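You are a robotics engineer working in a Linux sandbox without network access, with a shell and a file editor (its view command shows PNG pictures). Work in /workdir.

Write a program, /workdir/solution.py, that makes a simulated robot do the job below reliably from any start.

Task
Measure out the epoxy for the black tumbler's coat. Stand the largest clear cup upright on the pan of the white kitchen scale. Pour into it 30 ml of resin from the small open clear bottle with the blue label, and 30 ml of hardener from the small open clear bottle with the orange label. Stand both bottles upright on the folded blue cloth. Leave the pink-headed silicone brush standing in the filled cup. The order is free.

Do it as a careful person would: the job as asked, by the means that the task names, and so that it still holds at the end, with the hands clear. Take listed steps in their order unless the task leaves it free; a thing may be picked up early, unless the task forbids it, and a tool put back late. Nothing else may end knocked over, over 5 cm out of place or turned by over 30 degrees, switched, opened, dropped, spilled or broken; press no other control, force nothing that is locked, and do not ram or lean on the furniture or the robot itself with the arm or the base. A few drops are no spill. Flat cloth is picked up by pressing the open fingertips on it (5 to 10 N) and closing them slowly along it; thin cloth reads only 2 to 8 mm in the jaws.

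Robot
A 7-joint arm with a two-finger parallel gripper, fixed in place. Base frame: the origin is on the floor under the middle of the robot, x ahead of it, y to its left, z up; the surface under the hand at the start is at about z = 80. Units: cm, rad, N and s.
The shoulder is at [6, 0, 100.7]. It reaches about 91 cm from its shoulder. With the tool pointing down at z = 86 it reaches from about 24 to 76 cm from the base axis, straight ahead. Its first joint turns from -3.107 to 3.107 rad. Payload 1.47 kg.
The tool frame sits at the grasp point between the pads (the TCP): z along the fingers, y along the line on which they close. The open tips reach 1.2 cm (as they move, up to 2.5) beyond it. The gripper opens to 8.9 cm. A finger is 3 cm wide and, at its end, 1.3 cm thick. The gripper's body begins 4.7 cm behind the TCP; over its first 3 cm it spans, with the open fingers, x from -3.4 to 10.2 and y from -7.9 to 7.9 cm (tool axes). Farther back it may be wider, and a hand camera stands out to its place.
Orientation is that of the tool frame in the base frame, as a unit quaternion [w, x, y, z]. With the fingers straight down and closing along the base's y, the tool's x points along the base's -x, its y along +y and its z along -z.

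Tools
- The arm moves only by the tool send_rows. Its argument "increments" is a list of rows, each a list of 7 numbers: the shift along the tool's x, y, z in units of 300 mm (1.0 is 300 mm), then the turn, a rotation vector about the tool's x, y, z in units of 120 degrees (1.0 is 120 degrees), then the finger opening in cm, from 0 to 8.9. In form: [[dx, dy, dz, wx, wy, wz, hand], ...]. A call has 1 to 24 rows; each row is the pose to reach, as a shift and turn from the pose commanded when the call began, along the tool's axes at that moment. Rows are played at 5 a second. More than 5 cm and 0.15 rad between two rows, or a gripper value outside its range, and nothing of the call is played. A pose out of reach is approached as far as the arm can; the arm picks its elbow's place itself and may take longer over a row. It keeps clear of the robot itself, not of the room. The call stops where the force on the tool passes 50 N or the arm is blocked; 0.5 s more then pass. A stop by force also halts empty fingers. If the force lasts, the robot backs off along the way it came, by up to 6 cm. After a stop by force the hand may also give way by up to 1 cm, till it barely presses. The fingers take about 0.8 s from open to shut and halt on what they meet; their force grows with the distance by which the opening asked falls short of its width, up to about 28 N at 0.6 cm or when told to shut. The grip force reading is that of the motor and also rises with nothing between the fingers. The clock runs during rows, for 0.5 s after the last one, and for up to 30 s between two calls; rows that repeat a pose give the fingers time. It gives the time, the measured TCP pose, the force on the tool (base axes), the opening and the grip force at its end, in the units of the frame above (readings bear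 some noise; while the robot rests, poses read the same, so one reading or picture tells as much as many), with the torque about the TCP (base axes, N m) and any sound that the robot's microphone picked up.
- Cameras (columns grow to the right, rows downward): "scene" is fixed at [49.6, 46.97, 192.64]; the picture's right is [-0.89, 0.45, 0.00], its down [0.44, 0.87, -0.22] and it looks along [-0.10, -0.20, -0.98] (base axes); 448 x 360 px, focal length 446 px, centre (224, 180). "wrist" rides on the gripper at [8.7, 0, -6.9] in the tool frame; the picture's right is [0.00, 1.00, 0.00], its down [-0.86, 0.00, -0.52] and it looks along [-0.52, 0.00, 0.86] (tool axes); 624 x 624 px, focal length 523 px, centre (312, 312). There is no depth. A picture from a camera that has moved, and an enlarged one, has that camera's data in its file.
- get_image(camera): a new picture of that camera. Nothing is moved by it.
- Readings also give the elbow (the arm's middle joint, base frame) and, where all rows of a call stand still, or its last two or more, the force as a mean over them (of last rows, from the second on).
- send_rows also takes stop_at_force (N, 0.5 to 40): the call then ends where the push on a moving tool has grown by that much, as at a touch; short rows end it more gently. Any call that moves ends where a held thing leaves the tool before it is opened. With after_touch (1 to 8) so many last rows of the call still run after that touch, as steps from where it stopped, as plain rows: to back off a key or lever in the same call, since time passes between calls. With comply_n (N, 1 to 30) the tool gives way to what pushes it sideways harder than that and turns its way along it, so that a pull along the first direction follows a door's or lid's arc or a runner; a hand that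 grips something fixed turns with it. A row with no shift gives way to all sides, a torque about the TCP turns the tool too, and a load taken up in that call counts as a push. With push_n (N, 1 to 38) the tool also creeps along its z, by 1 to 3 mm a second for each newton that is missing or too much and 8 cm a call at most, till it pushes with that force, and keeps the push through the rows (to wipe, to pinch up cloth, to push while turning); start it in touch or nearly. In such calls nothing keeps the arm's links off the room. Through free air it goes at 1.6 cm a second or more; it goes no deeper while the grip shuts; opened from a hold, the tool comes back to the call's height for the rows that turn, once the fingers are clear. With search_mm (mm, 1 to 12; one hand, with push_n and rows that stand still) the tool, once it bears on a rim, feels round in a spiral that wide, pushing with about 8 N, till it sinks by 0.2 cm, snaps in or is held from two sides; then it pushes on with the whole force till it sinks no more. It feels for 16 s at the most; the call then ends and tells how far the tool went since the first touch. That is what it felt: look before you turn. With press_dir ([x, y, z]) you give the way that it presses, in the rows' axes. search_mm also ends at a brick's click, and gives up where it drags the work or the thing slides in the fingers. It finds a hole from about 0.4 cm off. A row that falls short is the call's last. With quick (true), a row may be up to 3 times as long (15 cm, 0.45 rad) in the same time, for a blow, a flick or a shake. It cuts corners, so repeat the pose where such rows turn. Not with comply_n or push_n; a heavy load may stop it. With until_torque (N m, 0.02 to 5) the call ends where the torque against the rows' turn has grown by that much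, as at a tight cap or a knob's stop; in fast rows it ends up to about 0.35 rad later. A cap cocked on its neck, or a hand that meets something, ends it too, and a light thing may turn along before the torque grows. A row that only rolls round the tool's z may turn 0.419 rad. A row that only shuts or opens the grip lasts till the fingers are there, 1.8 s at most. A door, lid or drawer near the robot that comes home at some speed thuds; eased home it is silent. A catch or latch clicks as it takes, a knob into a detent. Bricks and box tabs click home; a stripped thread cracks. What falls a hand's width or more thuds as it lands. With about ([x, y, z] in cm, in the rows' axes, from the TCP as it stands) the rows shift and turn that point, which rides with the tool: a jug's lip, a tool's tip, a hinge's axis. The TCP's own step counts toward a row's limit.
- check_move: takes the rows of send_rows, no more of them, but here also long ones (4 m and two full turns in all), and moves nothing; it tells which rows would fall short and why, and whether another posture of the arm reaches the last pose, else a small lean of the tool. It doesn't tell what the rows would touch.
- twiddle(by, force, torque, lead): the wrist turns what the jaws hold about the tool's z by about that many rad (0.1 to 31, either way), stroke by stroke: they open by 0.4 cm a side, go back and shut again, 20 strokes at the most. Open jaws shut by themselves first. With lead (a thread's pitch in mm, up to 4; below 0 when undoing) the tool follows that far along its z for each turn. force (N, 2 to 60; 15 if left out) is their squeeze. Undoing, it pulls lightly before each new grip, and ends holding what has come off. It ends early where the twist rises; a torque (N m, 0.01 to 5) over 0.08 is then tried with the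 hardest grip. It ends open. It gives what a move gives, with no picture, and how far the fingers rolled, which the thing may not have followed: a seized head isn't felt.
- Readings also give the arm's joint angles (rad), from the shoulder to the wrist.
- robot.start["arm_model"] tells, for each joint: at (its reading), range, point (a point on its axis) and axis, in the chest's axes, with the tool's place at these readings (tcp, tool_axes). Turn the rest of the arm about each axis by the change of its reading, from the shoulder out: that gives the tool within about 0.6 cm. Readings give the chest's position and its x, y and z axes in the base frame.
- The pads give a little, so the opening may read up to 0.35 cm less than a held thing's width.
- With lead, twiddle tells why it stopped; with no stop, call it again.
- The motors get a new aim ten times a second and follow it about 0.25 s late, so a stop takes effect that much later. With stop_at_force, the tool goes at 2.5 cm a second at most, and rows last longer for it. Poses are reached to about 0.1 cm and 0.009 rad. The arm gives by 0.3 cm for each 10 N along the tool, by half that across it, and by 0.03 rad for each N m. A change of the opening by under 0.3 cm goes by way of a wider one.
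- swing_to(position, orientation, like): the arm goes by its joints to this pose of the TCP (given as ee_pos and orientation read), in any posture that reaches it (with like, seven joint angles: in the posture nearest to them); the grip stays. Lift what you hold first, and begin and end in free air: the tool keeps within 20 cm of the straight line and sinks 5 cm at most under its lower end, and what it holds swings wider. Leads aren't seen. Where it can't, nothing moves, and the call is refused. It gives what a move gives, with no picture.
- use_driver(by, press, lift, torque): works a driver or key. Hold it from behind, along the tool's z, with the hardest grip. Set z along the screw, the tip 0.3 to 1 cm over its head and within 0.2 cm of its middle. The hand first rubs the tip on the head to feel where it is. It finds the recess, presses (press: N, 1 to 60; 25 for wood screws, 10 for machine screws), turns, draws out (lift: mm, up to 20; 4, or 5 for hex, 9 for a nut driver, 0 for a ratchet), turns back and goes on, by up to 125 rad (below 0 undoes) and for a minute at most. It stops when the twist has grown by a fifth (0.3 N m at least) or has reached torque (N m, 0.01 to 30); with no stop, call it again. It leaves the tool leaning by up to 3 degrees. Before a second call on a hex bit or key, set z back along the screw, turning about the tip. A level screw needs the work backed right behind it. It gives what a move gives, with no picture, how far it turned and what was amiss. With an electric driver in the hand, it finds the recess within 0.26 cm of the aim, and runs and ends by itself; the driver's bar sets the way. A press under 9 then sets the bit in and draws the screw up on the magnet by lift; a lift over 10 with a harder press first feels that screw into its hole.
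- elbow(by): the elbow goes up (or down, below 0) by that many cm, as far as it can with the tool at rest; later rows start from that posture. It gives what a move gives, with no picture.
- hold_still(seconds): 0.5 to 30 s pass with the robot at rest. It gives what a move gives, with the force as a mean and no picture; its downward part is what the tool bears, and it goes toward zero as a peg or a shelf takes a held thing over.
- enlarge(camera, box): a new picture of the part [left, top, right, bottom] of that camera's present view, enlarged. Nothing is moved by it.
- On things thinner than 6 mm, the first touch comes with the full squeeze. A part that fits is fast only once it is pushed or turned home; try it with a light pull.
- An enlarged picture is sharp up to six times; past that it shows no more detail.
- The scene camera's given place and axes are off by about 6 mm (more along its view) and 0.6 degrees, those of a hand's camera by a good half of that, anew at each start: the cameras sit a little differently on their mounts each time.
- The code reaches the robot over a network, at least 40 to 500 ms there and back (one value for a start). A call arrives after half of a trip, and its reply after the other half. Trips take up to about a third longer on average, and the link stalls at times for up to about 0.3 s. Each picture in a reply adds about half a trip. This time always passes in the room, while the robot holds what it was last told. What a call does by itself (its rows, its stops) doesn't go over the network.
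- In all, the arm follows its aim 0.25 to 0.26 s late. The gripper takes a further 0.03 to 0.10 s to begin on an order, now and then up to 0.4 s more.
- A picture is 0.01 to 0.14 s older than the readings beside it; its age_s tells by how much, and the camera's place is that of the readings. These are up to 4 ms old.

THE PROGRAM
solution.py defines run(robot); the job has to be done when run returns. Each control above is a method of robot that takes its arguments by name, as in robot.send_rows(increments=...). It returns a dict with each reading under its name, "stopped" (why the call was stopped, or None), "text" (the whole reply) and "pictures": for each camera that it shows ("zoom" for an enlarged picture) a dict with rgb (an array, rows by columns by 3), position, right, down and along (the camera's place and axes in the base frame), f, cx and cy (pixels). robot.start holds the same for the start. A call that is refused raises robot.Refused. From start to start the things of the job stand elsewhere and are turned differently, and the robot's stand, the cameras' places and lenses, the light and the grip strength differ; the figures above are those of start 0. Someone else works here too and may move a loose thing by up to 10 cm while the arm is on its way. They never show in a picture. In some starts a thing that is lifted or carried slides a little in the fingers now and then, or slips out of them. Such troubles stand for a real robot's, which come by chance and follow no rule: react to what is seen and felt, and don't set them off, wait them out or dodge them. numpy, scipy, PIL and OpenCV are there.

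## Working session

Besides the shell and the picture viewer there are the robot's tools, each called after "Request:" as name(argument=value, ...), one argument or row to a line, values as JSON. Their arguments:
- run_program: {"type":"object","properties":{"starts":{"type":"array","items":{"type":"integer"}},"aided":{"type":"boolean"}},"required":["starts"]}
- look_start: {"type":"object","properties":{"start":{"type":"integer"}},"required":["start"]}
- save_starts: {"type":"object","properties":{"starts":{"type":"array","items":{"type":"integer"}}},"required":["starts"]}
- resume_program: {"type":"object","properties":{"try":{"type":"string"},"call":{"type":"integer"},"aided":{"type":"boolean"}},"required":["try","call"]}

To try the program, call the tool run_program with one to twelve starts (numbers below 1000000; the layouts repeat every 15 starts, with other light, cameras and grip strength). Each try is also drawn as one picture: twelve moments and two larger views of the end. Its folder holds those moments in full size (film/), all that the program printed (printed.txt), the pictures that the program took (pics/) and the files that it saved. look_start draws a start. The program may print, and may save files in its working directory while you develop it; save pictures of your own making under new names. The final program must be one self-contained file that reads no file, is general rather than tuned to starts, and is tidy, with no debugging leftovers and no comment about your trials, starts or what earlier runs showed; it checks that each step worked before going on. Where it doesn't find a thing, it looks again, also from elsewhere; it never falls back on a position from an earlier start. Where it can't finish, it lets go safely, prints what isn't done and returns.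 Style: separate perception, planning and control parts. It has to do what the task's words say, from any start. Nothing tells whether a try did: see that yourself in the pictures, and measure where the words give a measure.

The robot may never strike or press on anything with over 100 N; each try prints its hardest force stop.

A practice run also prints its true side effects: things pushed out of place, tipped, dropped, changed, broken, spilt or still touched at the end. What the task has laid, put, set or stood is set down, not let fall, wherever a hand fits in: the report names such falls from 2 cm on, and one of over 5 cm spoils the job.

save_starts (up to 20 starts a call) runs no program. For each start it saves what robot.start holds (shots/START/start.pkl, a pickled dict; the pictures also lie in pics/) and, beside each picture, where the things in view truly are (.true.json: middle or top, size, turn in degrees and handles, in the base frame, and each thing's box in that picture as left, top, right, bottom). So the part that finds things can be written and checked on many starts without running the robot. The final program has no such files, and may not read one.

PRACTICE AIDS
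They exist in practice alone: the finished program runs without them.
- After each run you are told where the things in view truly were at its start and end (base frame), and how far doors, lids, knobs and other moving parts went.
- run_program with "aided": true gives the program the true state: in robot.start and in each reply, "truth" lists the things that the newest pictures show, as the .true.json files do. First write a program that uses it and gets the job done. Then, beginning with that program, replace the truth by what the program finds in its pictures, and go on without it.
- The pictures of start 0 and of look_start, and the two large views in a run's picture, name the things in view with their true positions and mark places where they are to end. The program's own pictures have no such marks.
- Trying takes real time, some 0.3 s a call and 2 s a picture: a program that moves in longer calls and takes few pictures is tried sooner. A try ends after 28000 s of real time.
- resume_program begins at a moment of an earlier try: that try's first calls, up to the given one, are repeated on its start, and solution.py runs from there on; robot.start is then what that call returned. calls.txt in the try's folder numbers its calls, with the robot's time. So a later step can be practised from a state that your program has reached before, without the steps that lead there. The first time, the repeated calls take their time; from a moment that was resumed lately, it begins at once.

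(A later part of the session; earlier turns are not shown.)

```bash
cd /workdir; cat dev/src/4_control.py; cat dev/log.py dev/lg.sh dev/sum.sh dev/util.py dev/ed.py
```

```text
# ======================================================================================
# Control
# ======================================================================================

MAX_ROWS = 24


class Setback(Exception):
    """A step did not go as it should."""


class Missing(Setback):
    """A search of the whole workplace did not show a thing."""


class Arm:
    """Moves the hand through poses in the base frame."""

    def __init__(self, robot):
        self.robot, self.reply, self.order = robot, robot.start, WIDE_OPEN

    @property
    def pose(self):
        w, x, y, z = self.reply['orientation']
        return Pose(np.array(self.reply['ee_pos'], float), Rotation.from_quat([x, y, z, w]).as_matrix())

    @property
    def opening(self):
        return self.reply['opening']

    def rows(self, poses):
        now = self.pose
        return [[*map(float, (pose.p - now.p) @ now.R / 30), *map(float, turn_between(now.R, pose.R) / deg(120)),
                 float(self.order)] for pose in poses]

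    def reaches(self, poses):
        return not self.robot.check_move(increments=self.rows(poses)).get('would fall short')

    def follow(self, waypoints, step=4.5):
        """Go through the waypoints along straight lines, by five steps a second."""
        poses = [pose for start, end in zip([self.pose, *waypoints], waypoints) for pose in line(start, end, step)]
        for first in range(0, len(poses), MAX_ROWS):
            part = poses[first:first + MAX_ROWS]
            self.reply = self.robot.send_rows(increments=self.rows(part))
            if self.reply['stopped']:
                raise Setback(self.reply['stopped'])
            if np.linalg.norm(self.pose.p - part[-1].p) > 1.5:
                raise Setback('the arm fell short of its aim')

    def move(self, *waypoints, step=3.5):
        self.follow(waypoints, step)

    def settle(self, pose, step=3.5):
        """Move to a pose, and make up for what the arm misses it by."""
        self.move(pose, step=step)
        if np.linalg.norm(self.pose.p - pose.p) > 0.15:
            self.move(pose)

    def above(self, pose):
        """A pose clear of all things: straight over this one or, where that is out of reach, nearer to the arm."""
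        for inward in (0, 3, 6, 9):
            high = shifted(aloft(pose), -inward * level(bearing(pose.p)))
            if apart(high.p, SHOULDER) < 60 or self.reaches([high]):
                break
        return high

    def rise(self):
        """Go up clear of all things; a hand that is pitched past the vertical comes back on the way."""
        pose = self.pose
        if pose.p[2] < CRUISE_Z - 1.5:
            past = hand_pitch(pose) > deg(90)
            self.move(self.above(Pose(pose.p, hand_turn(hand_heading(pose), deg(75))) if past else pose))

    def unwind(self):
        """Turn the hand about the vertical, away from the end of the wrist's travel."""
        roll = self.reply['joint angles'][6]
        if abs(roll) > 2.3:
            self.move(Pose(self.pose.p, turn(UP * np.sign(roll) * np.pi / 2) @ self.pose.R))

    def raise_elbow(self):
        """Undo the elbow's drift to the side."""
        if abs(self.reply['joint angles'][2]) > 0.45:
            try:
                self.reply = self.robot.elbow(by=30)
            except self.robot.Refused:
                pass

    def swing(self, pose):
        """Take the empty hand to a pose high over the table, with the elbow up and the wrist unwound."""
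        self.rise()
        x, y, z, w = map(float, Rotation.from_matrix(pose.R).as_quat())
        try:
            self.reply = self.robot.swing_to(position=[*map(float, pose.p)], orientation=[w, x, y, z],
                                             like=[bearing(pose.p), 0, 0, 1.5, 0, 1.2, 0])
        except self.robot.Refused:
            self.unwind()
            self.move(pose)
        if self.reply['stopped']:
            raise Setback(self.reply['stopped'])
        self.raise_elbow()

    def grip(self, opening):
        self.order = opening
        self.reply = self.robot.send_rows(increments=[[0, 0, 0, 0, 0, 0, float(opening)]] * 2)

    def lower_to_touch(self, z, force=3.0):
        """Go down until something bears, slowly near the height z, where that should be. Tells if it did."""
        now = self.pose
        heights = [*np.arange(now.p[2], z + 0.8, -0.45)[1:], *np.arange(min(now.p[2], z + 0.8), z - 0.9, -0.15)[1:]]
        for first in range(0, len(heights), MAX_ROWS):
            poses = [Pose(at_height(now.p, height), now.R) for height in heights[first:first + MAX_ROWS]]
            self.reply = self.robot.send_rows(increments=self.rows(poses), stop_at_force=force)
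            if self.reply['stopped']:
                return True
        return False

    def wait(self, seconds):
        self.reply = self.robot.hold_still(seconds=seconds)

    def picture(self, camera='wrist'):
        return self.robot.get_image(camera=camera)['pictures'][camera]
# ---- dev logging (never in the final file)
import time as _time, json as _json, traceback as _tb
np.set_printoptions(precision=2,suppress=True,linewidth=200)
_LOG=open('log.txt','w'); _TN={'cup':'large mixing cup','resin':'fast resin bottle','hardener':'fast hardener bottle','cloth':'folded cleaning cloth','scale':'kitchen scale pan','brush':'silicone brush'}
_truth={}; _n=[0]
def L(*a): print(*a,file=_LOG,flush=True)
class _Robot:
    def __init__(s,r): s._r=r; s.start=r.start; s.Refused=r.Refused
    def __getattr__(s,k):
        f=getattr(s._r,k)
        def g(**kw):
            _n[0]+=1
            try: r=f(**kw)
            except s.Refused as e: L(f'  #{_n[0]} {k} REFUSED',e); raise
            t=r.get('truth')
            if t:
                if isinstance(t,dict): t=t.get('things',t)
                for x in t:
                    o=_truth.get(x['name']); c=lambda y: np.array(y.get('centre',y.get('top')),float)
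                    if o and x['name'] in (*_TN.values(),'kitchen scale') and np.linalg.norm(c(o)-c(x))>0.6: L('    TRUE',x['name'],c(o),'->',c(x),x.get('yaw'),x.get('tilt'))
                    _truth[x['name']]=x
            if k in('send_rows','swing_to','hold_still','elbow'):
                L(f"  #{_n[0]} {k[:5]} n={len(kw.get('increments',[]))} t={r['time_s']} p={r['ee_pos']} o={r['opening']} F={r['wrist_force']} q={np.array(r['joint angles'])}",r['stopped'] or '',r.get('sound') or '')
            elif k=='check_move' and r.get('would fall short'): L(f'  #{_n[0]} check',str(r.get('would fall short'))[:200])
            elif k=='get_image': L(f'  #{_n[0]} image',kw['camera'])
            return r
        return g
_hb=held_bottle
def held_bottle(v,c,h):
    r=_hb(v,c,h); L('    ring',r and (r.point,round(np.degrees(r.pitch),1))); return r
def _wrap(cls,name,show=True):
    f=getattr(cls,name)
    def g(self,*a,**k):
        L('>',name,*[x for x in a if isinstance(x,(str,int,float))])
        r=f(self,*a,**k)
        if show and r is not None: L('<',name,r if not isinstance(r,Approach) else (r.pose.p,round(np.degrees(swerve_of(r.pose))),round(r.cost,2)))
        return r
    setattr(cls,name,g)
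for _m in 'calibrate weigh choose take lift set_down make_safe cup_is_on_pan move_cup bottle_is_on_cloth take_bottle come_to_cup read_tilted stand_on_cloth brush_is_in_cup brush_hold move_brush search drift doubt'.split():
    if hasattr(Job,_m): _wrap(Job,_m)
_upd=World.update
def _update(self,view,names):
    t0=_time.process_time(); seen=_upd(self,view,names); o=[]
    for n in seen:
        s=self.things[n]; x=_truth.get(_TN[n]); e=''
        if x:
            c=np.array(x.get('centre',x.get('top')),float)
            if n=='brush': c=c+7.75*level(deg(x['yaw']+90))
            e=f' err={apart(c,s.place):.2f}'
        o.append(f'{n} {s.place} s={s.score:.2f}{e}')
    L('    saw',' | '.join(o),'' if len(names)>2 else f'(of {names})',f'{_time.process_time()-t0:.1f}s'); return seen
World.update=_update
_fm=fit_mount
def fit_mount(looks):
    m=_fm(looks); L('MOUNT',len(looks),m is not None and (m[:3],np.degrees(m[3:]))); return m
_learn=Dose.learn
def _l(self,tilt,shown):
    _learn(self,tilt,shown); L(f'POUR tilt={tilt:.1f} shown={shown} poured={self.poured} onset={self.onset:.1f} unseen={self.unseen:.1f}')
Dose.learn=_l
_run=run
def run(robot):
    try: _run(_Robot(robot))
    except Exception: L(_tb.format_exc()); print(_tb.format_exc()[-700:])
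#!/bin/bash
# lg.sh RUN FROMPATTERN N
grep -v -E "check " /workdir/runs/$1/log.txt | awk -v p="$2" '$0~p{f=1} f' | cut -c1-${4:-170} | sed -e 's/ q=\[[^]]*\]*//' -e 's/np.float64//g' -e 's/array//g' | head -$3
#!/bin/bash
for r in "$@"; do echo -n "$(basename $r): "; grep -h -E "^POUR|> take (resin|hardener)|hold_ n=0" $r/log.txt | sed -e 's/POUR tilt=//' -e 's/ shown=[0-9]* poured=/:/' -e 's/ onset=[0-9.]*//' -e 's/ unseen=0.0//' -e 's/> take \(.\).*/\1/' -e 's/.*hold_ n=0.*/WAIT/' | tr '\n' ' ' | cut -c1-260; echo -n "     brush: "; grep -A60 "> take brush" $r/log.txt | grep -E "TRUE silicone" | awk '{print $NF}' | head -9 | tr '\n' ' '; grep -h -E "^< brush_hold" $r/log.txt | sed -E 's/.*pitch=(np.float64\()?([0-9.]*).*/\2/' | awk '{printf "p%.0f ",$1*57.3}'; echo -n " searches $(grep -c '^> search' $r/log.txt) doubts $(grep -c '^> doubt' $r/log.txt) reads $(grep -c '^> read_tilted' $r/log.txt)"; echo; done
import json, cv2, numpy as np, pickle, glob, os
def load(path):
    path=path.replace('.png','').replace('.json','')
    d=json.load(open(path+'.json'))
    for k in('position','right','down','along'): d[k]=np.array(d[k],float)
    d['rgb']=cv2.imread(path+'.png')[:,:,::-1].copy()
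    return d
def save(name,rgb): cv2.imwrite('/workdir/view/'+name,np.ascontiguousarray(rgb[:,:,::-1]) if rgb.ndim==3 else rgb)
def tile(ims,n,size=None):
    if size: ims=[cv2.resize(i,size,interpolation=cv2.INTER_AREA) for i in ims]
    ims=list(ims)+[np.zeros_like(ims[0])]*(-len(ims)%n)
    return np.vstack([np.hstack(ims[i:i+n]) for i in range(0,len(ims),n)])
def proj(pic,P):
    d=np.asarray(P,float)-pic['position']; z=d@pic['along']
    return np.stack([pic['cx']+pic['f']*(d@pic['right'])/z,pic['cy']+pic['f']*(d@pic['down'])/z],-1)
def back(pic,u,v,z):
    d=pic['along']+pic['right']*(u-pic['cx'])/pic['f']+pic['down']*(v-pic['cy'])/pic['f']
    return pic['position']+d*(z-pic['position'][2])/d[2]
def rect(pic,o,ex,ey,w,h,res,interp=cv2.INTER_LINEAR):
    """plane patch centred at o, ex to the right, ey downwards"""
    W,H=int(round(w*res)),int(round(h*res))
    X,Y=np.meshgrid((np.arange(W)-(W-1)/2)/res,(np.arange(H)-(H-1)/2)/res)
    uv=proj(pic,np.asarray(o)+X[...,None]*np.asarray(ex)+Y[...,None]*np.asarray(ey)).astype(np.float32)-0.5
    return cv2.remap(pic['rgb'],uv[...,0],uv[...,1],interp)
def sub(p,old,new,cnt=1):
    s=open(p).read(); assert s.count(old)>=1,(p,old); open(p,'w').write(s.replace(old,new,cnt))
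def between(p,a,b,new):
    s=open(p).read(); i=s.index(a); j=s.index(b,i) if b else len(s); open(p,'w').write(s[:i]+new+s[j:])
H,P,R,PL,C,J=[f'/workdir/dev/src/{n}.py' for n in '0_head 1_perception 2_reading 3_planning 4_control 5_job'.split()]
```

```bash
cd /workdir; cat dev/src/5_job.py
```

```text
# ======================================================================================
# The job
# ======================================================================================

# The weight of 30 ml of each part; resin is the denser one.
GRAMS = {'resin': 31.0, 'hardener': 30.0}
# The least and the most that the opening reads in each grasp.
ON_RIM, ON_CUP, ON_BOTTLE, ON_HANDLE = (0.3, 1.8), (7.1, 8.2), (4.6, 5.7), (0.45, 1.5)


class Job:
    def __init__(self, robot):
        self.arm, self.world = Arm(robot), World()
        self.doses = {name: Dose(grams) for name, grams in GRAMS.items()}
        self.view, self.viewed_from, self.seen = None, None, set()
        self.held, self.grasp, self.widths, self.bias = None, None, None, None
        self.doubted = {}
        self.prepared = False
        self.weight_without_brush = None

    # ---- looking

    def snap(self):
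        self.view, self.viewed_from = View(self.arm.picture(), self.world.mount), self.arm.pose

    def look(self, *names):
        """Take a picture and find the named things in it, or all; gives the names of those seen."""
        self.snap()
        self.seen = self.world.update(self.view, names or [name for name in THINGS if name != self.held])
        if not names:
            self.world.note_small_cups(self.view)
        return self.seen

    def go_look(self, pose):
        if np.linalg.norm(pose.p - self.arm.pose.p) > 1 or np.linalg.norm(turn_between(pose.R, self.arm.pose.R)) > 0.05:
            self.arm.swing(pose)
        if self.arm.order < WIDE_OPEN:
            self.arm.grip(WIDE_OPEN)
        return self.look()

    def search(self, names):
        """Sweep over the workplace until these things have been seen."""
        self.world.lost = set(names)
        for poses in search_poses():
            for pose in poses:
                self.go_look(pose)
            if not self.world.lost:
                break

    def glimpse(self, name):
        """Look for a thing round its last place, from above and from aside; tells if it was seen well."""
        if name not in self.world.things:
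            return False
        for height, swerve in ((26, 0), (38, 0), (28, 40), (28, -40)):
            target = self.middle_of(name)
            if name in self.go_look(view_pose(target, TABLE_Z + height + (6 if name == 'cloth' else 0), deg(swerve))):
                if apart(self.middle_of(name), target) < 5:
                    return True
        return False

    def middle_of(self, name):
        place, heading = self.world.things[name][:2]
        return place - level(heading) * {'scale': PAN_OFFSET * 0.7, 'brush': BRUSH_LENGTH / 2}.get(name, 0)

    def locate(self, name):
        """Where a thing is now."""
        if not self.glimpse(name):
            self.search([name])
            if not self.glimpse(name):
                raise Missing(f'the {name} is not to be seen')
        return self.world.things[name]

    def doubt(self, name, place):
        """Break off to look for a thing afresh, unless that was done before and showed it in this very place."""
        if apart(self.doubted.get(name, SHOULDER), place) > 1:
            self.doubted[name] = place
            raise Setback(f'the {name} is not where it was')

    def calibrate(self):
        """Find how the hand's camera sits on its mount by viewing the scale from several sides."""
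        for _ in range(2):
            looks = []
            for pose in calibration_poses(self.locate('scale')):
                self.arm.swing(pose)
                if self.look('scale'):
                    looks.append((self.view, self.world.things['scale']))
            mount = fit_mount(looks) if len(looks) >= 3 else None
            if mount is not None:
                self.world.mount = mount
                return

    def prepare(self):
        self.search(THINGS)
        self.calibrate()
        self.locate('cloth')
        self.world.align_scene(View(self.arm.robot.start['pictures']['scene']))
        self.prepared = True

    def weigh(self):
        """Read the scale in the last picture, or else from other sides."""
        for swerve in (30, -30, 60, -60, None):
            grams = read_display(self.view, self.world.things['scale'])
            if grams is not None or swerve is None:
                return grams
            self.go_look(view_pose(display_of(self.world.things['scale']), CRUISE_Z, deg(swerve)))

    # ---- taking and leaving

    def choose(self, approaches, name):
        """The best of the approaches that the arm can make from where it is."""
        for approach in ranked(approaches, self.world.obstacles(but=name)):
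            waiting = shifted(approach.pose, approach.back)
            if self.arm.reaches([aloft(waiting), waiting, approach.pose, aloft(approach.pose)]):
                return approach
        raise Setback(f'the arm finds no way with the {name}')

    def drift(self, name, expected):
        """Look whether a thing is still where it was; gives the small correction that the picture shows."""
        if not self.look(name):
            self.doubt(name, expected.place)
        now = self.world.things[name]
        if apart(now.place, expected.place) > 1.5 or abs(np.sin(now.heading - expected.heading)) > 0.1:
            raise Setback(f'the {name} has been moved')
        return now.place - expected.place

    def reach_for(self, name, approaches):
        """Bring the open fingers to just before a thing, checking on the way that it stays put."""
        sighting = self.locate(name)
        approach = self.choose(approaches(sighting), name)
        self.grasp, self.arm.order = approach, approach.opening
        waiting = shifted(approach.pose, approach.back)
        self.arm.move(aloft(waiting))
        correction = self.drift(name, sighting)
        for pose, step in ((waiting, 3.5), (shifted(approach.pose, 0.6 * approach.back), 1.5)):
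            self.arm.settle(shifted(pose, correction), step)
            correction = self.drift(name, sighting)
        return approach._replace(pose=shifted(approach.pose, correction))

    def take(self, name, approach, widths):
        """Shut the fingers on a thing."""
        self.held, self.grasp, self.widths = name, approach._replace(pose=self.arm.pose), widths
        self.arm.grip(0)
        self.check_grip()

    def has_grip(self):
        return self.widths[0] < self.arm.opening < self.widths[1]

    def check_grip(self):
        if not self.has_grip():
            raise Setback(f'the {self.held} is not in the fingers')

    def lift(self, aside=np.zeros(3)):
        self.arm.move(shifted(self.arm.pose, 2 * UP), step=1.0)
        self.check_grip()
        clear = shifted(self.arm.pose, aside + 7 * UP)
        self.arm.move(clear, self.arm.above(clear), step=2.5)
        self.arm.unwind()
        self.check_grip()

    def set_down(self, approach, force=3.0):
        """Lower the held thing from above until it bears, let go and back away."""
        self.arm.settle(shifted(approach.pose, 2.5 * UP), step=2.5)
        self.check_grip()
        if not self.arm.lower_to_touch(approach.pose.p[2], force):
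            raise Setback(f'nothing bears the {self.held}')
        self.let_go(approach)

    def let_go(self, approach):
        self.arm.grip(approach.opening)
        self.held = None
        self.arm.move(shifted(self.arm.pose, approach.back), step=2.0)
        self.arm.rise()

    def make_safe(self):
        """Put what is still held back where it was taken, and lift the hand clear."""
        if self.held:
            self.arm.wait(0.5)
            if self.has_grip():
                self.arm.rise()
                as_taken = turn(UP * (hand_heading(self.arm.pose) - hand_heading(self.grasp.pose))) @ self.grasp.pose.R
                self.arm.move(Pose(self.arm.pose.p, as_taken), aloft(self.grasp.pose), shifted(self.grasp.pose, 4 * UP))
                self.arm.lower_to_touch(self.grasp.pose.p[2])
            self.let_go(self.grasp)
        elif self.grasp and np.linalg.norm(self.arm.pose.p - self.grasp.pose.p) < 0.9 * np.linalg.norm(self.grasp.back):
            self.arm.move(shifted(self.grasp.pose, self.grasp.back), step=2.0)
        self.arm.rise()

    # ---- the cup

    def cup_is_on_pan(self):
        pan = self.locate('scale').place
        cup = self.world.things.get('cup')
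        if cup and apart(cup.place, pan) < 3.5 and 'cup' not in self.seen:
            cup = self.locate('cup')
        return cup is not None and apart(cup.place, pan) < 3.5 and not cup.tilt

    def check_scale(self):
        """Look at the scale past the held cup."""
        scale = self.world.things['scale']
        for pitch in (82, 92):
            self.arm.move(view_pose(display_of(scale), CRUISE_Z + 3, 0.0, deg(pitch)))
            self.check_grip()
            if self.look('scale') or display_text(self.view, scale)[1] > 0.6:
                return
        self.doubt('scale', scale.place)

    def move_cup(self):
        approach = self.reach_for('cup', cup_grasps)
        cup = self.world.things['cup']
        self.arm.settle(approach.pose, step=1.5)
        self.world.cup_may_lie = True
        self.take('cup', approach, ON_CUP if approach.opening == WIDE_OPEN else ON_RIM)
        self.lift()
        self.check_scale()
        pan = self.world.things['scale'].place
        landing = self.choose(cup_landings(cup, approach, pan), 'cup')
        self.arm.move(aloft(landing.pose))
        self.world.things['cup'] = Sighting(pan, 0.0, 0.0)
        self.set_down(landing)

    # ---- the bottles

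    def bottle_is_on_cloth(self, name):
        return self.world.lies_on('cloth', self.locate(name).place, margin=BOTTLE_RADIUS - 1)

    def bottle_hold(self, hold):
        """How the bottle sits in the hand, after any slide that the last picture shows."""
        seen = held_bottle(self.view, LABELS[self.held], self.viewed_from)
        if seen is None or np.linalg.norm(seen.point - hold.point) < 0.2:
            return hold
        self.doses[self.held].distrust(1.5 + max(0.0, np.degrees(seen.pitch - hold.pitch)))
        return seen

    def take_bottle(self, name):
        approach = self.reach_for(name, partial(bottle_grasps, scale=self.world.things['scale']))
        self.arm.settle(approach.pose, step=1.5)
        self.take(name, approach, ON_BOTTLE)
        self.snap()
        hand = self.arm.pose
        seen = held_bottle(self.view, LABELS[name], hand)
        ring = seen.point if seen else (self.world.things[name].place + RING_HEIGHT * UP - hand.p) @ hand.R * [1, 0, 1]
        self.lift()
        return Hold(ring, hand_pitch(hand))

    def choose_spout(self, hold):
        for heading in pour_headings(self.world.things['scale'], swerve_of(self.arm.pose))[:12]:
            spout = Spout(hold, self.world.things['cup'].place, heading)
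            if self.arm.reaches([aloft(spout.pose(0)), *map(spout.pose, (0, 30, 65, 105))]):
                return spout
        raise Setback('the arm cannot pour there')

    def sees_cup_from(self, spout):
        """Look at the cup past the held bottle, if need be with the bottle tilted out of the way."""
        for tilt in (0, 20):
            self.arm.move(spout.pose(tilt))
            self.check_grip()
            if self.look('cup'):
                return self.world.things['cup'].place[2] == PAN_Z
        return False

    def come_to_cup(self, hold):
        """Bring the bottle beside the cup, and check both once more."""
        for _ in range(4):
            spout = self.choose_spout(hold)
            self.arm.move(aloft(self.arm.pose), aloft(spout.pose(0)))
            if not self.sees_cup_from(spout):
                raise Setback('the cup is not on the scale')
            if not held_bottle(self.view, LABELS[self.held], self.viewed_from):
                self.doubt(self.held, spout.cup)
            hold, cup = self.bottle_hold(hold), self.world.things['cup'].place
            if apart(cup, spout.cup) < 1.5:
                return Spout(hold, cup, spout.heading)
        raise Setback('the cup keeps moving')

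    def read_tilted(self, spout, before):
        """Read the scale while the bottle rests just short of pouring, or else from farther back."""
        rest = spout.tilt_of(self.arm.pose)
        for tilt in (rest, rest - 5, 58, 48, 38, 25):
            if tilt < rest:
                self.arm.follow(spout.path(self.arm.pose, tilt))
            self.snap()
            shown = read_display(self.view, self.world.things['scale'])
            if shown is not None and before - 3 <= shown <= before + 60:
                return shown
        raise Setback('the scale cannot be read')

    def read_settled(self, spout, before):
        """Read the scale until it shows the same twice running."""
        readings = [self.read_tilted(spout, before)]
        while len(readings) < 2 or readings[-1] != readings[-2] and len(readings) < 5:
            self.arm.wait(1.5)
            readings.append(self.read_tilted(spout, before))
        return readings[-1]

    def pour(self, dose, hold):
        """Pour in short tilts, reading the scale after each, until the dose is in the cup."""
        spout = self.come_to_cup(hold)
        try:
            self.arm.follow(spout.path(self.arm.pose, 66))
            self.snap()
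            for _ in range(20):
                spout = spout._replace(hold=self.bottle_hold(spout.hold))
                tilt = dose.next_tilt()
                if dose.done or tilt > 115:
                    break
                if abs(tilt - spout.REST - spout.tilt_of(self.arm.pose)) > 3.5:
                    self.arm.follow(spout.path(self.arm.pose, tilt - spout.REST))
                self.arm.follow(spout.pulse(tilt))
                self.check_grip()
                dose.learn(tilt, self.read_settled(spout, dose.tare + dose.poured))
        finally:
            self.arm.follow(spout.path(self.arm.pose, 0))
        return spout.hold

    def stand_on_cloth(self, hold, cloth):
        name, side = self.held, swerve_of(self.arm.pose)
        taken = [other.place for key, other in self.world.things.items()
                 if key in LABELS and key != name and self.world.lies_on('cloth', other.place, -2)]
        self.snap()
        hold = self.bottle_hold(hold)
        self.arm.rise()
        landing = self.choose(bottle_landings(hold, cloth, side, taken), name)
        self.arm.move(aloft(landing.pose))
        if shows_cloth_moved(View(self.arm.picture('scene'), self.world.scene_mount), cloth):
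            self.doubt('cloth', cloth.place)
        self.world.things[name] = Sighting(landing.pose.p + landing.pose.R @ bottle_point(hold, 0), 0.0, 0.0)
        self.set_down(landing)

    def use_bottle(self, name):
        """Pour what is still missing from a bottle and stand it on the cloth."""
        dose, cloth = self.doses[name], self.locate('cloth')
        if not dose.done:
            if not self.cup_is_on_pan():
                self.move_cup()
                if not self.cup_is_on_pan():
                    raise Setback('the cup is not on the scale')
            shown = self.weigh()
            if shown is None:
                raise Setback('the scale cannot be read')
            if dose.tare is None:
                dose.tare = shown
            dose.poured = shown - dose.tare
        hold = self.take_bottle(name)
        if not dose.done:
            hold = self.pour(dose, hold)
        self.stand_on_cloth(hold, cloth)

    # ---- the brush

    def brush_is_in_cup(self):
        if self.weight_without_brush is None:
            return False
        cup = self.locate('cup')
        if shows_pink(self.view, cup.place + 2 * UP, LARGE_CUP.floor):
            return True
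        self.locate('scale')
        return (self.weigh() or 0) > self.weight_without_brush + 3

    def brush_hold(self, hold, pinch):
        """The brush's tip and slant in the hand, after any slip that the last picture shows."""
        head = held_head(self.view, self.arm.pose)
        if head is None:
            raise Setback('the brush has turned in the fingers')
        if self.bias is None:
            self.bias = head - (hold.point - HEAD_LENGTH * hand_turn(0, hold.pitch)[0])
        head = head - self.bias
        along = (head - pinch) / np.linalg.norm(head - pinch)
        return Hold(head + HEAD_LENGTH * along, float(np.arctan2(along[0], along[2])))

    def move_brush(self):
        self.locate('scale')
        self.weight_without_brush = self.weigh() or np.inf
        approach = self.reach_for('brush', lambda brush: [brush_grasp(brush)])
        brush = self.world.things['brush']
        self.arm.settle(shifted(approach.pose, 1.2 * UP), step=1.5)
        self.arm.lower_to_touch(approach.pose.p[2])
        self.take('brush', approach, ON_HANDLE)
        hand = self.arm.pose
        hold = Hold((brush.place + BRUSH_AXIS * UP - hand.p) @ hand.R * [1, 0, 1], BRUSH_PITCH)
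        pinch = hold.point - BRUSH_GRIP * hand_turn(0, BRUSH_PITCH)[0]
        self.bias = None
        self.snap()
        self.brush_hold(hold, pinch)
        self.lift(brush_departure(brush, self.world.obstacles(but='brush')))
        cup = self.world.things['cup']
        self.arm.move(view_pose(cup.place - 3 * level(bearing(cup.place)), CRUISE_Z))
        self.arm.raise_elbow()
        cup = cup.place + self.drift('cup', cup)
        hold = self.brush_hold(hold, pinch)
        heading = next((heading for heading in bearing(cup) + deg([-70, 70, -90, 90, -50, 50, -110, 110])
                        if self.arm.reaches(brush_route(hold, cup, heading))), None)
        if heading is None:
            raise Setback('the arm finds no way with the brush')
        self.arm.settle(brush_route(hold, cup, heading)[0])
        self.snap()
        *way, landing = brush_route(self.brush_hold(hold, pinch), cup, heading)
        self.arm.move(*way, step=1.5)
        self.arm.lower_to_touch(landing.p[2] + 0.5, 2.0)
        self.let_go(Approach(landing, -4 * landing.R[:, 2], 2.8, 0.0))

    # ---- the whole

    def steps(self):
        """What is to be done, how to tell that it is, and how to do it."""
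        yield 'find the things', lambda: self.prepared, self.prepare
        yield 'stand the cup on the scale', self.cup_is_on_pan, self.move_cup
        for name, dose in self.doses.items():
            yield (f'pour the {name} and stand its bottle on the cloth',
                   lambda name=name, dose=dose: dose.done and self.bottle_is_on_cloth(name),
                   partial(self.use_bottle, name))
        yield 'stand the brush in the cup', self.brush_is_in_cup, self.move_brush

    def achieve(self, is_done, do=None, tries=6):
        """Repeat a step until it is seen to be done; tells if it is."""
        while tries >= 0:
            try:
                self.make_safe()
                if is_done():
                    return True
                if tries:
                    do()
            except (Setback, self.arm.robot.Refused, ValueError, LookupError, cv2.error) as setback:
                print(f'Setback: {setback}')
                if isinstance(setback, Missing):
                    tries = min(tries, 2)
            tries -= 1
        return False

    def work(self):
        """Do the job and look it over; gives what is not done. Without the first two steps, no other makes sense."""
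        steps = list(self.steps())
        for number, (_, is_done, do) in enumerate(steps):
            if not self.achieve(is_done, do) and number < 2:
                return [aim for aim, _, _ in steps[number:]]
        return [aim for aim, is_done, _ in steps if not self.achieve(is_done, tries=0)]


def run(robot):
    job = Job(robot)
    undone = job.work()
    print('Poured: ' + ', '.join(f'{dose.poured} g of {name}' for name, dose in job.doses.items()))
    print('Not done: ' + '; '.join(undone) if undone else 'Done.')
```

```bash
cd /workdir; cat runs/034_start96/printed.txt; dev/lg.sh 034_start96 "> take resin" 70 200
```

```text
Setback: stopped in row 7: the held thing left the tool; the commanded pose is now the measured one
Setback: the resin is not to be seen
Setback: the resin is not to be seen
Setback: stopped in row 8: the held thing left the tool; the commanded pose is now the measured one
Poured: 0 g of resin, 30 g of hardener
Not done: pour the resin and stand its bottle on the cloth
> take resin
  #80 send_ n=2 t=133.8 p=[21.96, 35.48, 87.48] o=5.11 F=[-0.1, -0.1, -0.5]  
  #81 image wrist
    ring (([ 4.05, -0.  , -2.28]), (30.0))
> lift
    TRUE fast resin bottle [22.  35.5 86.9] -> [22.  35.5 88.9] 171.0 0
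  #82 send_ n=2 t=135.1 p=[21.95, 35.45, 89.47] o=5.11 F=[0.0, -0.8, -2.0]  
    TRUE fast resin bottle [22.  35.5 88.9] -> [31.3 38.1 82.6] -72.0 90
  #83 send_ n=7 t=137.8 p=[21.94, 35.43, 105.05] o=0.03 F=[-0.3, 0.7, -0.1] stopped in row 7: the held thing left the tool; the commanded pose is now the 
> make_safe
  #84 hold_ n=0 t=138.9 p=[21.94, 35.43, 105.04] o=0.03 F=[-0.7, 0.0, 1.1]  
  #85 send_ n=2 t=140.4 p=[21.94, 35.43, 105.04] o=7.55 F=[0.6, -0.9, 0.2]  
  #86 send_ n=5 t=142.7 p=[14.44, 33.31, 109.53] o=7.55 F=[0.2, 0.1, -0.4]  
  #87 swing n=0 t=146.2 p=[11.22, 43.84, 112.0] o=7.55 F=[0.8, 0.7, -0.3]  
  #88 elbow n=0 t=147.4 p=[11.15, 43.76, 111.99] o=7.55 F=[0.4, 0.5, -0.7]  
  #89 send_ n=2 t=148.6 p=[11.15, 43.76, 111.99] o=8.89 F=[-0.6, 0.2, -0.5]  
  #90 image wrist
    saw cloth [11.15 49.95 82.  ] s=0.97 err=0.07  2.0s
> cup_is_on_pan
  #91 swing_to REFUSED it found no way there; nothing moved
  #92 send_ n=10 t=153.9 p=[38.84, 24.53, 105.93] o=8.89 F=[0.6, -0.4, -0.5]  
  #93 image wrist
    saw cup [43.21 29.93 81.8 ] s=0.86 err=0.03 | scale [43.08 28.99 81.8 ] s=0.92 err=0.12  1.9s
< cup_is_on_pan True
> weigh
< weigh 14
> take_bottle resin
  #94 swing n=0 t=159.1 p=[22.84, 37.37, 106.0] o=8.89 F=[0.4, -0.5, 0.3]  
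  #95 elbow n=0 t=160.4 p=[22.79, 37.36, 105.98] o=8.89 F=[-0.7, 0.4, 0.4]  
  #96 image wrist
    saw cloth [11.93 49.74 82.  ] s=0.82 err=0.78  1.4s
  #97 swing n=0 t=163.5 p=[22.81, 37.37, 117.97] o=8.89 F=[0.7, 0.6, 0.3]  
  #98 image wrist
    saw cloth [11.53 49.78 82.  ] s=0.98 err=0.40  2.3s
  #99 swing n=0 t=168.4 p=[26.89, 35.23, 108.01] o=8.89 F=[-0.4, 0.5, 0.1]  
  #100 elbow n=0 t=169.6 p=[26.91, 35.24, 108.03] o=8.89 F=[-0.2, -0.7, -0.5]  
  #101 image wrist
    saw cloth [11.6  49.68 82.  ] s=0.91 err=0.51  1.8s
  #102 swing n=0 t=174.8 p=[18.61, 38.99, 108.01] o=8.89 F=[0.9, 0.2, 1.0]  
  #103 elbow n=0 t=176.2 p=[18.65, 39.0, 108.02] o=8.89 F=[0.4, -0.3, 0.2]  
  #104 image wrist
    saw cloth [11.69 49.64 82.  ] s=0.89 err=0.61  1.7s
> search
  #105 swing n=0 t=180.6 p=[10.61, 51.78, 118.0] o=8.89 F=[-0.2, -0.3, -0.6]  
  #106 image wrist
    saw cloth [11.14 50.07 82.  ] s=0.97 err=0.09  2.3s
  #107 swing n=0 t=185.4 p=[34.24, 43.71, 117.98] o=8.89 F=[-0.7, 0.4, 0.1]  
  #108 image wrist
    saw   2.8s
  #109 swing n=0 t=191.0 p=[51.42, 25.33, 117.93] o=8.89 F=[0.8, -0.5, -0.1]  
  #110 image wrist
    saw cup [43.24 29.92 81.8 ] s=0.92 err=0.04 | scale [43.08 29.   81.8 ] s=0.94 err=0.12  2.8s
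  #111 swing n=0 t=195.9 p=[57.92, 0.96, 117.99] o=8.89 F=[0.1, -0.2, -0.3]  
  #112 image wrist
    saw hardener [72.08  7.18 80.  ] s=1.00 err=0.03 | brush [66.07  1.16 80.  ] s=0.29 err=0.08  2.8s
  #113 swing n=0 t=201.2 p=[52.41, -23.44, 117.99] o=8.89 F=[1.0, 0.7, -0.1]  
  #114 image wrist
    saw brush [66.12  1.04 80.  ] s=0.30 err=0.06  2.8s
  #115 swing n=0 t=207.9 p=[-11.84, 49.02, 118.01] o=8.89 F=[0.0, -0.1, 0.3]  
  #116 image wrist
    saw   2.6s
  #117 swing n=0 t=213.5 p=[2.34, 41.86, 117.97] o=8.89 F=[-0.2, -0.4, 0.7]  
  #118 image wrist
    saw cloth [11.   49.83 82.  ] s=0.96 err=0.26  2.2s
  #119 swing n=0 t=217.4 p=[19.71, 39.66, 117.96] o=8.89 F=[-0.4, -0.9, 0.0]  
  #120 image wrist
    saw cloth [11.46 49.86 82.  ] s=0.97 err=0.30  2.6s
  #121 swing n=0 t=222.6 p=[36.67, 28.72, 118.0] o=8.89 F=[-0.2, -0.6, 0.1]  
  #122 image wrist
    saw cup [43.21 29.88 81.8 ] s=0.92 err=0.02 | scale [43.06 28.96 81.8 ] s=0.92 err=0.08  2.8s
```

```bash
cd /workdir; cat runs/034_start98/printed.txt; bash dev/sum.sh runs/034_start98;  grep -n -E "^>|POUR|short|TRUE" runs/034_start98/log.txt | cut -c1-150 | sed -n 1,140p
```

```text
Setback: the cup is not where it was
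Setback: the arm fell short of its aim
Poured: 32 g of resin, 43 g of hardener
Done.
034_start98: r WAIT 89.0:5 WAIT WAIT 93.0:16 WAIT WAIT 94.0:26 WAIT 92.1:29 WAIT 91.8:32 h WAIT WAIT WAIT 89.0:1 unseen=6.0 WAIT 90.0:1 unseen=13.0 WAIT 92.6:1 unseen=20.0 WAIT 94.5:1 unseen=25.9 WAIT 95.4:1 unseen=29.0 WAIT 95.8:1 unseen=29.0 WAIT 96.5:1 unseen=29.0 WAIT 
     brush: 90 90 103 51 29 29 p72 p71 p71  searches 1 doubts 1 reads 36
1:> make_safe
2:> search
15:> calibrate
45:> make_safe
46:> make_safe
47:> cup_is_on_pan
53:> move_cup
58:> choose cup
61:> drift cup
65:    TRUE large mixing cup [75.8 17.7 84.5] -> [71.2 21.3 84.5] 148.0 0
68:> drift cup
71:> doubt cup
72:> make_safe
74:> cup_is_on_pan
81:> move_cup
89:> choose cup
92:> drift cup
98:> drift cup
103:> drift cup
108:> take cup
110:> lift
111:    TRUE large mixing cup [70.8 21.2 84.6] -> [70.9 21.3 86.5] 150.0 1
113:    TRUE large mixing cup [70.9 21.3 86.5] -> [ 70.8  21.3 101. ] 150.0 1
115:    TRUE large mixing cup [ 70.8  21.3 101. ] -> [ 32.5  30.3 103.4] 175.0 17
119:> choose cup
121:    TRUE large mixing cup [ 32.5  30.3 103.4] -> [ 46.6  39.1 101.2] 175.0 1
123:> set_down
124:    TRUE large mixing cup [ 46.6  39.1 101.2] -> [46.9 39.6 88.8] 176.0 1
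127:    TRUE large mixing cup [46.8 39.3 88.9] -> [46.9 39.3 86.4] 175.0 1
132:> make_safe
133:> cup_is_on_pan
140:> make_safe
144:> cup_is_on_pan
150:> weigh
152:> take_bottle resin
156:> choose resin
159:> drift resin
165:> drift resin
171:> drift resin
176:> take resin
180:> lift
181:    TRUE fast resin bottle [40.6 54.8 86.9] -> [40.7 54.7 88.8] 114.0 0
183:    TRUE fast resin bottle [40.7 54.7 88.8] -> [ 40.5  54.8 104.2] 114.0 0
186:> come_to_cup
187:    TRUE fast resin bottle [ 40.5  54.8 104.2] -> [ 37.1  36.3 104.4] 123.0 0
189:    TRUE fast resin bottle [ 37.1  36.3 104.4] -> [ 37.3  36.7 100. ] 123.0 0
196:    TRUE fast resin bottle [ 37.3  36.7 100. ] -> [38.3 36.8 94. ] 113.0 66
201:    TRUE fast resin bottle [38.7 37.1 93.9] -> [39.6 37.1 93.5] 109.0 80
203:> read_tilted 14
207:> read_tilted 14
210:POUR tilt=89.0 shown=19 poured=5 onset=85.0 unseen=0.0
212:    TRUE fast resin bottle [39.6 37.1 93.5] -> [38.6 37.1 94.3] 108.0 84
214:    TRUE fast resin bottle [38.6 37.1 94.3] -> [39.7 37.2 93.6] 108.0 84
216:> read_tilted 19
220:> read_tilted 19
224:> read_tilted 19
227:POUR tilt=93.0 shown=30 poured=16 onset=85.3 unseen=0.0
230:> read_tilted 30
234:> read_tilted 30
238:> read_tilted 30
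241:POUR tilt=94.0 shown=40 poured=26 onset=85.3 unseen=0.0
244:> read_tilted 40
248:> read_tilted 40
251:POUR tilt=92.1 shown=43 poured=29 onset=85.4 unseen=0.0
254:> read_tilted 43
258:> read_tilted 43
261:POUR tilt=91.8 shown=46 poured=32 onset=84.9 unseen=0.0
263:    TRUE fast resin bottle [39.6 37.3 93.6] -> [ 37.1  36.6 100.1] 123.0 0
265:> stand_on_cloth
268:    TRUE fast resin bottle [ 37.1  36.6 100. ] -> [ 37.1  36.5 104.3] 123.0 0
270:> choose resin
272:    TRUE fast resin bottle [ 37.1  36.5 104.3] -> [ 16.1  61.1 104.3] 137.0 0
275:> set_down
276:    TRUE fast resin bottle [ 16.1  61.1 104.2] -> [16.4 60.8 91.5] 137.0 0
279:    TRUE fast resin bottle [16.1 60.8 91.4] -> [16.2 60.8 88.9] 137.0 0
284:> make_safe
285:> bottle_is_on_cloth resin
291:> make_safe
295:> cup_is_on_pan
301:> weigh
303:> take_bottle hardener
308:> choose hardener
311:> drift hardener
317:> drift hardener
323:> drift hardener
328:> take hardener
332:> lift
333:    TRUE fast hardener bottle [48.8 20.  86.9] -> [48.8 19.9 88.9] -36.0 0
335:    TRUE fast hardener bottle [48.8 19.9 88.9] -> [ 48.9  19.9 104.4] -36.0 0
338:> come_to_cup
339:    TRUE fast hardener bottle [ 48.9  19.9 104.4] -> [ 43.6  29.6 104.3] -39.0 1
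341:    TRUE fast hardener bottle [ 43.6  29.6 104.3] -> [43.8 29.8 99.9] -39.0 1
348:    TRUE fast hardener bottle [ 43.8  29.8 100. ] -> [44.4 31.2 93.9] -27.0 66
354:> read_tilted 46
358:> read_tilted 46
362:> read_tilted 46
366:> read_tilted 46
369:POUR tilt=89.0 shown=47 poured=1 onset=84.0 unseen=6.0
372:> read_tilted 47
376:> read_tilted 47
379:POUR tilt=90.0 shown=47 poured=1 onset=85.5 unseen=13.0
382:> read_tilted 47
386:> read_tilted 47
389:POUR tilt=92.6 shown=47 poured=1 onset=87.0 unseen=20.0
392:> read_tilted 47
396:> read_tilted 47
399:POUR tilt=94.5 shown=47 poured=1 onset=88.5 unseen=25.9
402:> read_tilted 47
406:> read_tilted 47
409:POUR tilt=95.4 shown=47 poured=1 onset=90.0 unseen=29.0
412:> read_tilted 47
416:> read_tilted 47
419:POUR tilt=95.8 shown=47 poured=1 onset=90.7 unseen=29.0
422:> read_tilted 47
426:> read_tilted 47
429:POUR tilt=96.5 shown=47 poured=1 onset=91.4 unseen=29.0
432:> read_tilted 47
436:> read_tilted 47
439:POUR tilt=97.2 shown=47 poured=1 onset=92.2 unseen=29.0
444:> read_tilted 47
448:> read_tilted 47
451:POUR tilt=97.9 shown=47 poured=1 onset=92.9 unseen=29.0
456:> read_tilted 47
460:> read_tilted 47
463:POUR tilt=98.7 shown=47 poured=1 onset=93.6 unseen=29.0
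467:    TRUE fast hardener bottle [44.5 30.9 94.3] -> [43.9 29.8 99.7] -39.0 1
469:> make_safe
471:    TRUE fast hardener bottle [43.9 29.8 99.7] -> [ 43.7  29.7 104.4] -39.0 1
473:    TRUE fast hardener bottle [ 43.7  29.7 104.4] -> [48.7 20.  90.9] -36.0 0
475:    TRUE fast hardener bottle [48.7 20.  90.9] -> [49.  20.  86.9] -35.0 0
484:> cup_is_on_pan
490:> weigh
492:> take_bottle hardener
497:> choose hardener
500:> drift hardener
506:> drift hardener
511:> drift hardener
517:> take hardener
521:> lift
522:    TRUE fast hardener bottle [48.9 20.  86.9] -> [48.8 20.1 88.9] -35.0 0
```

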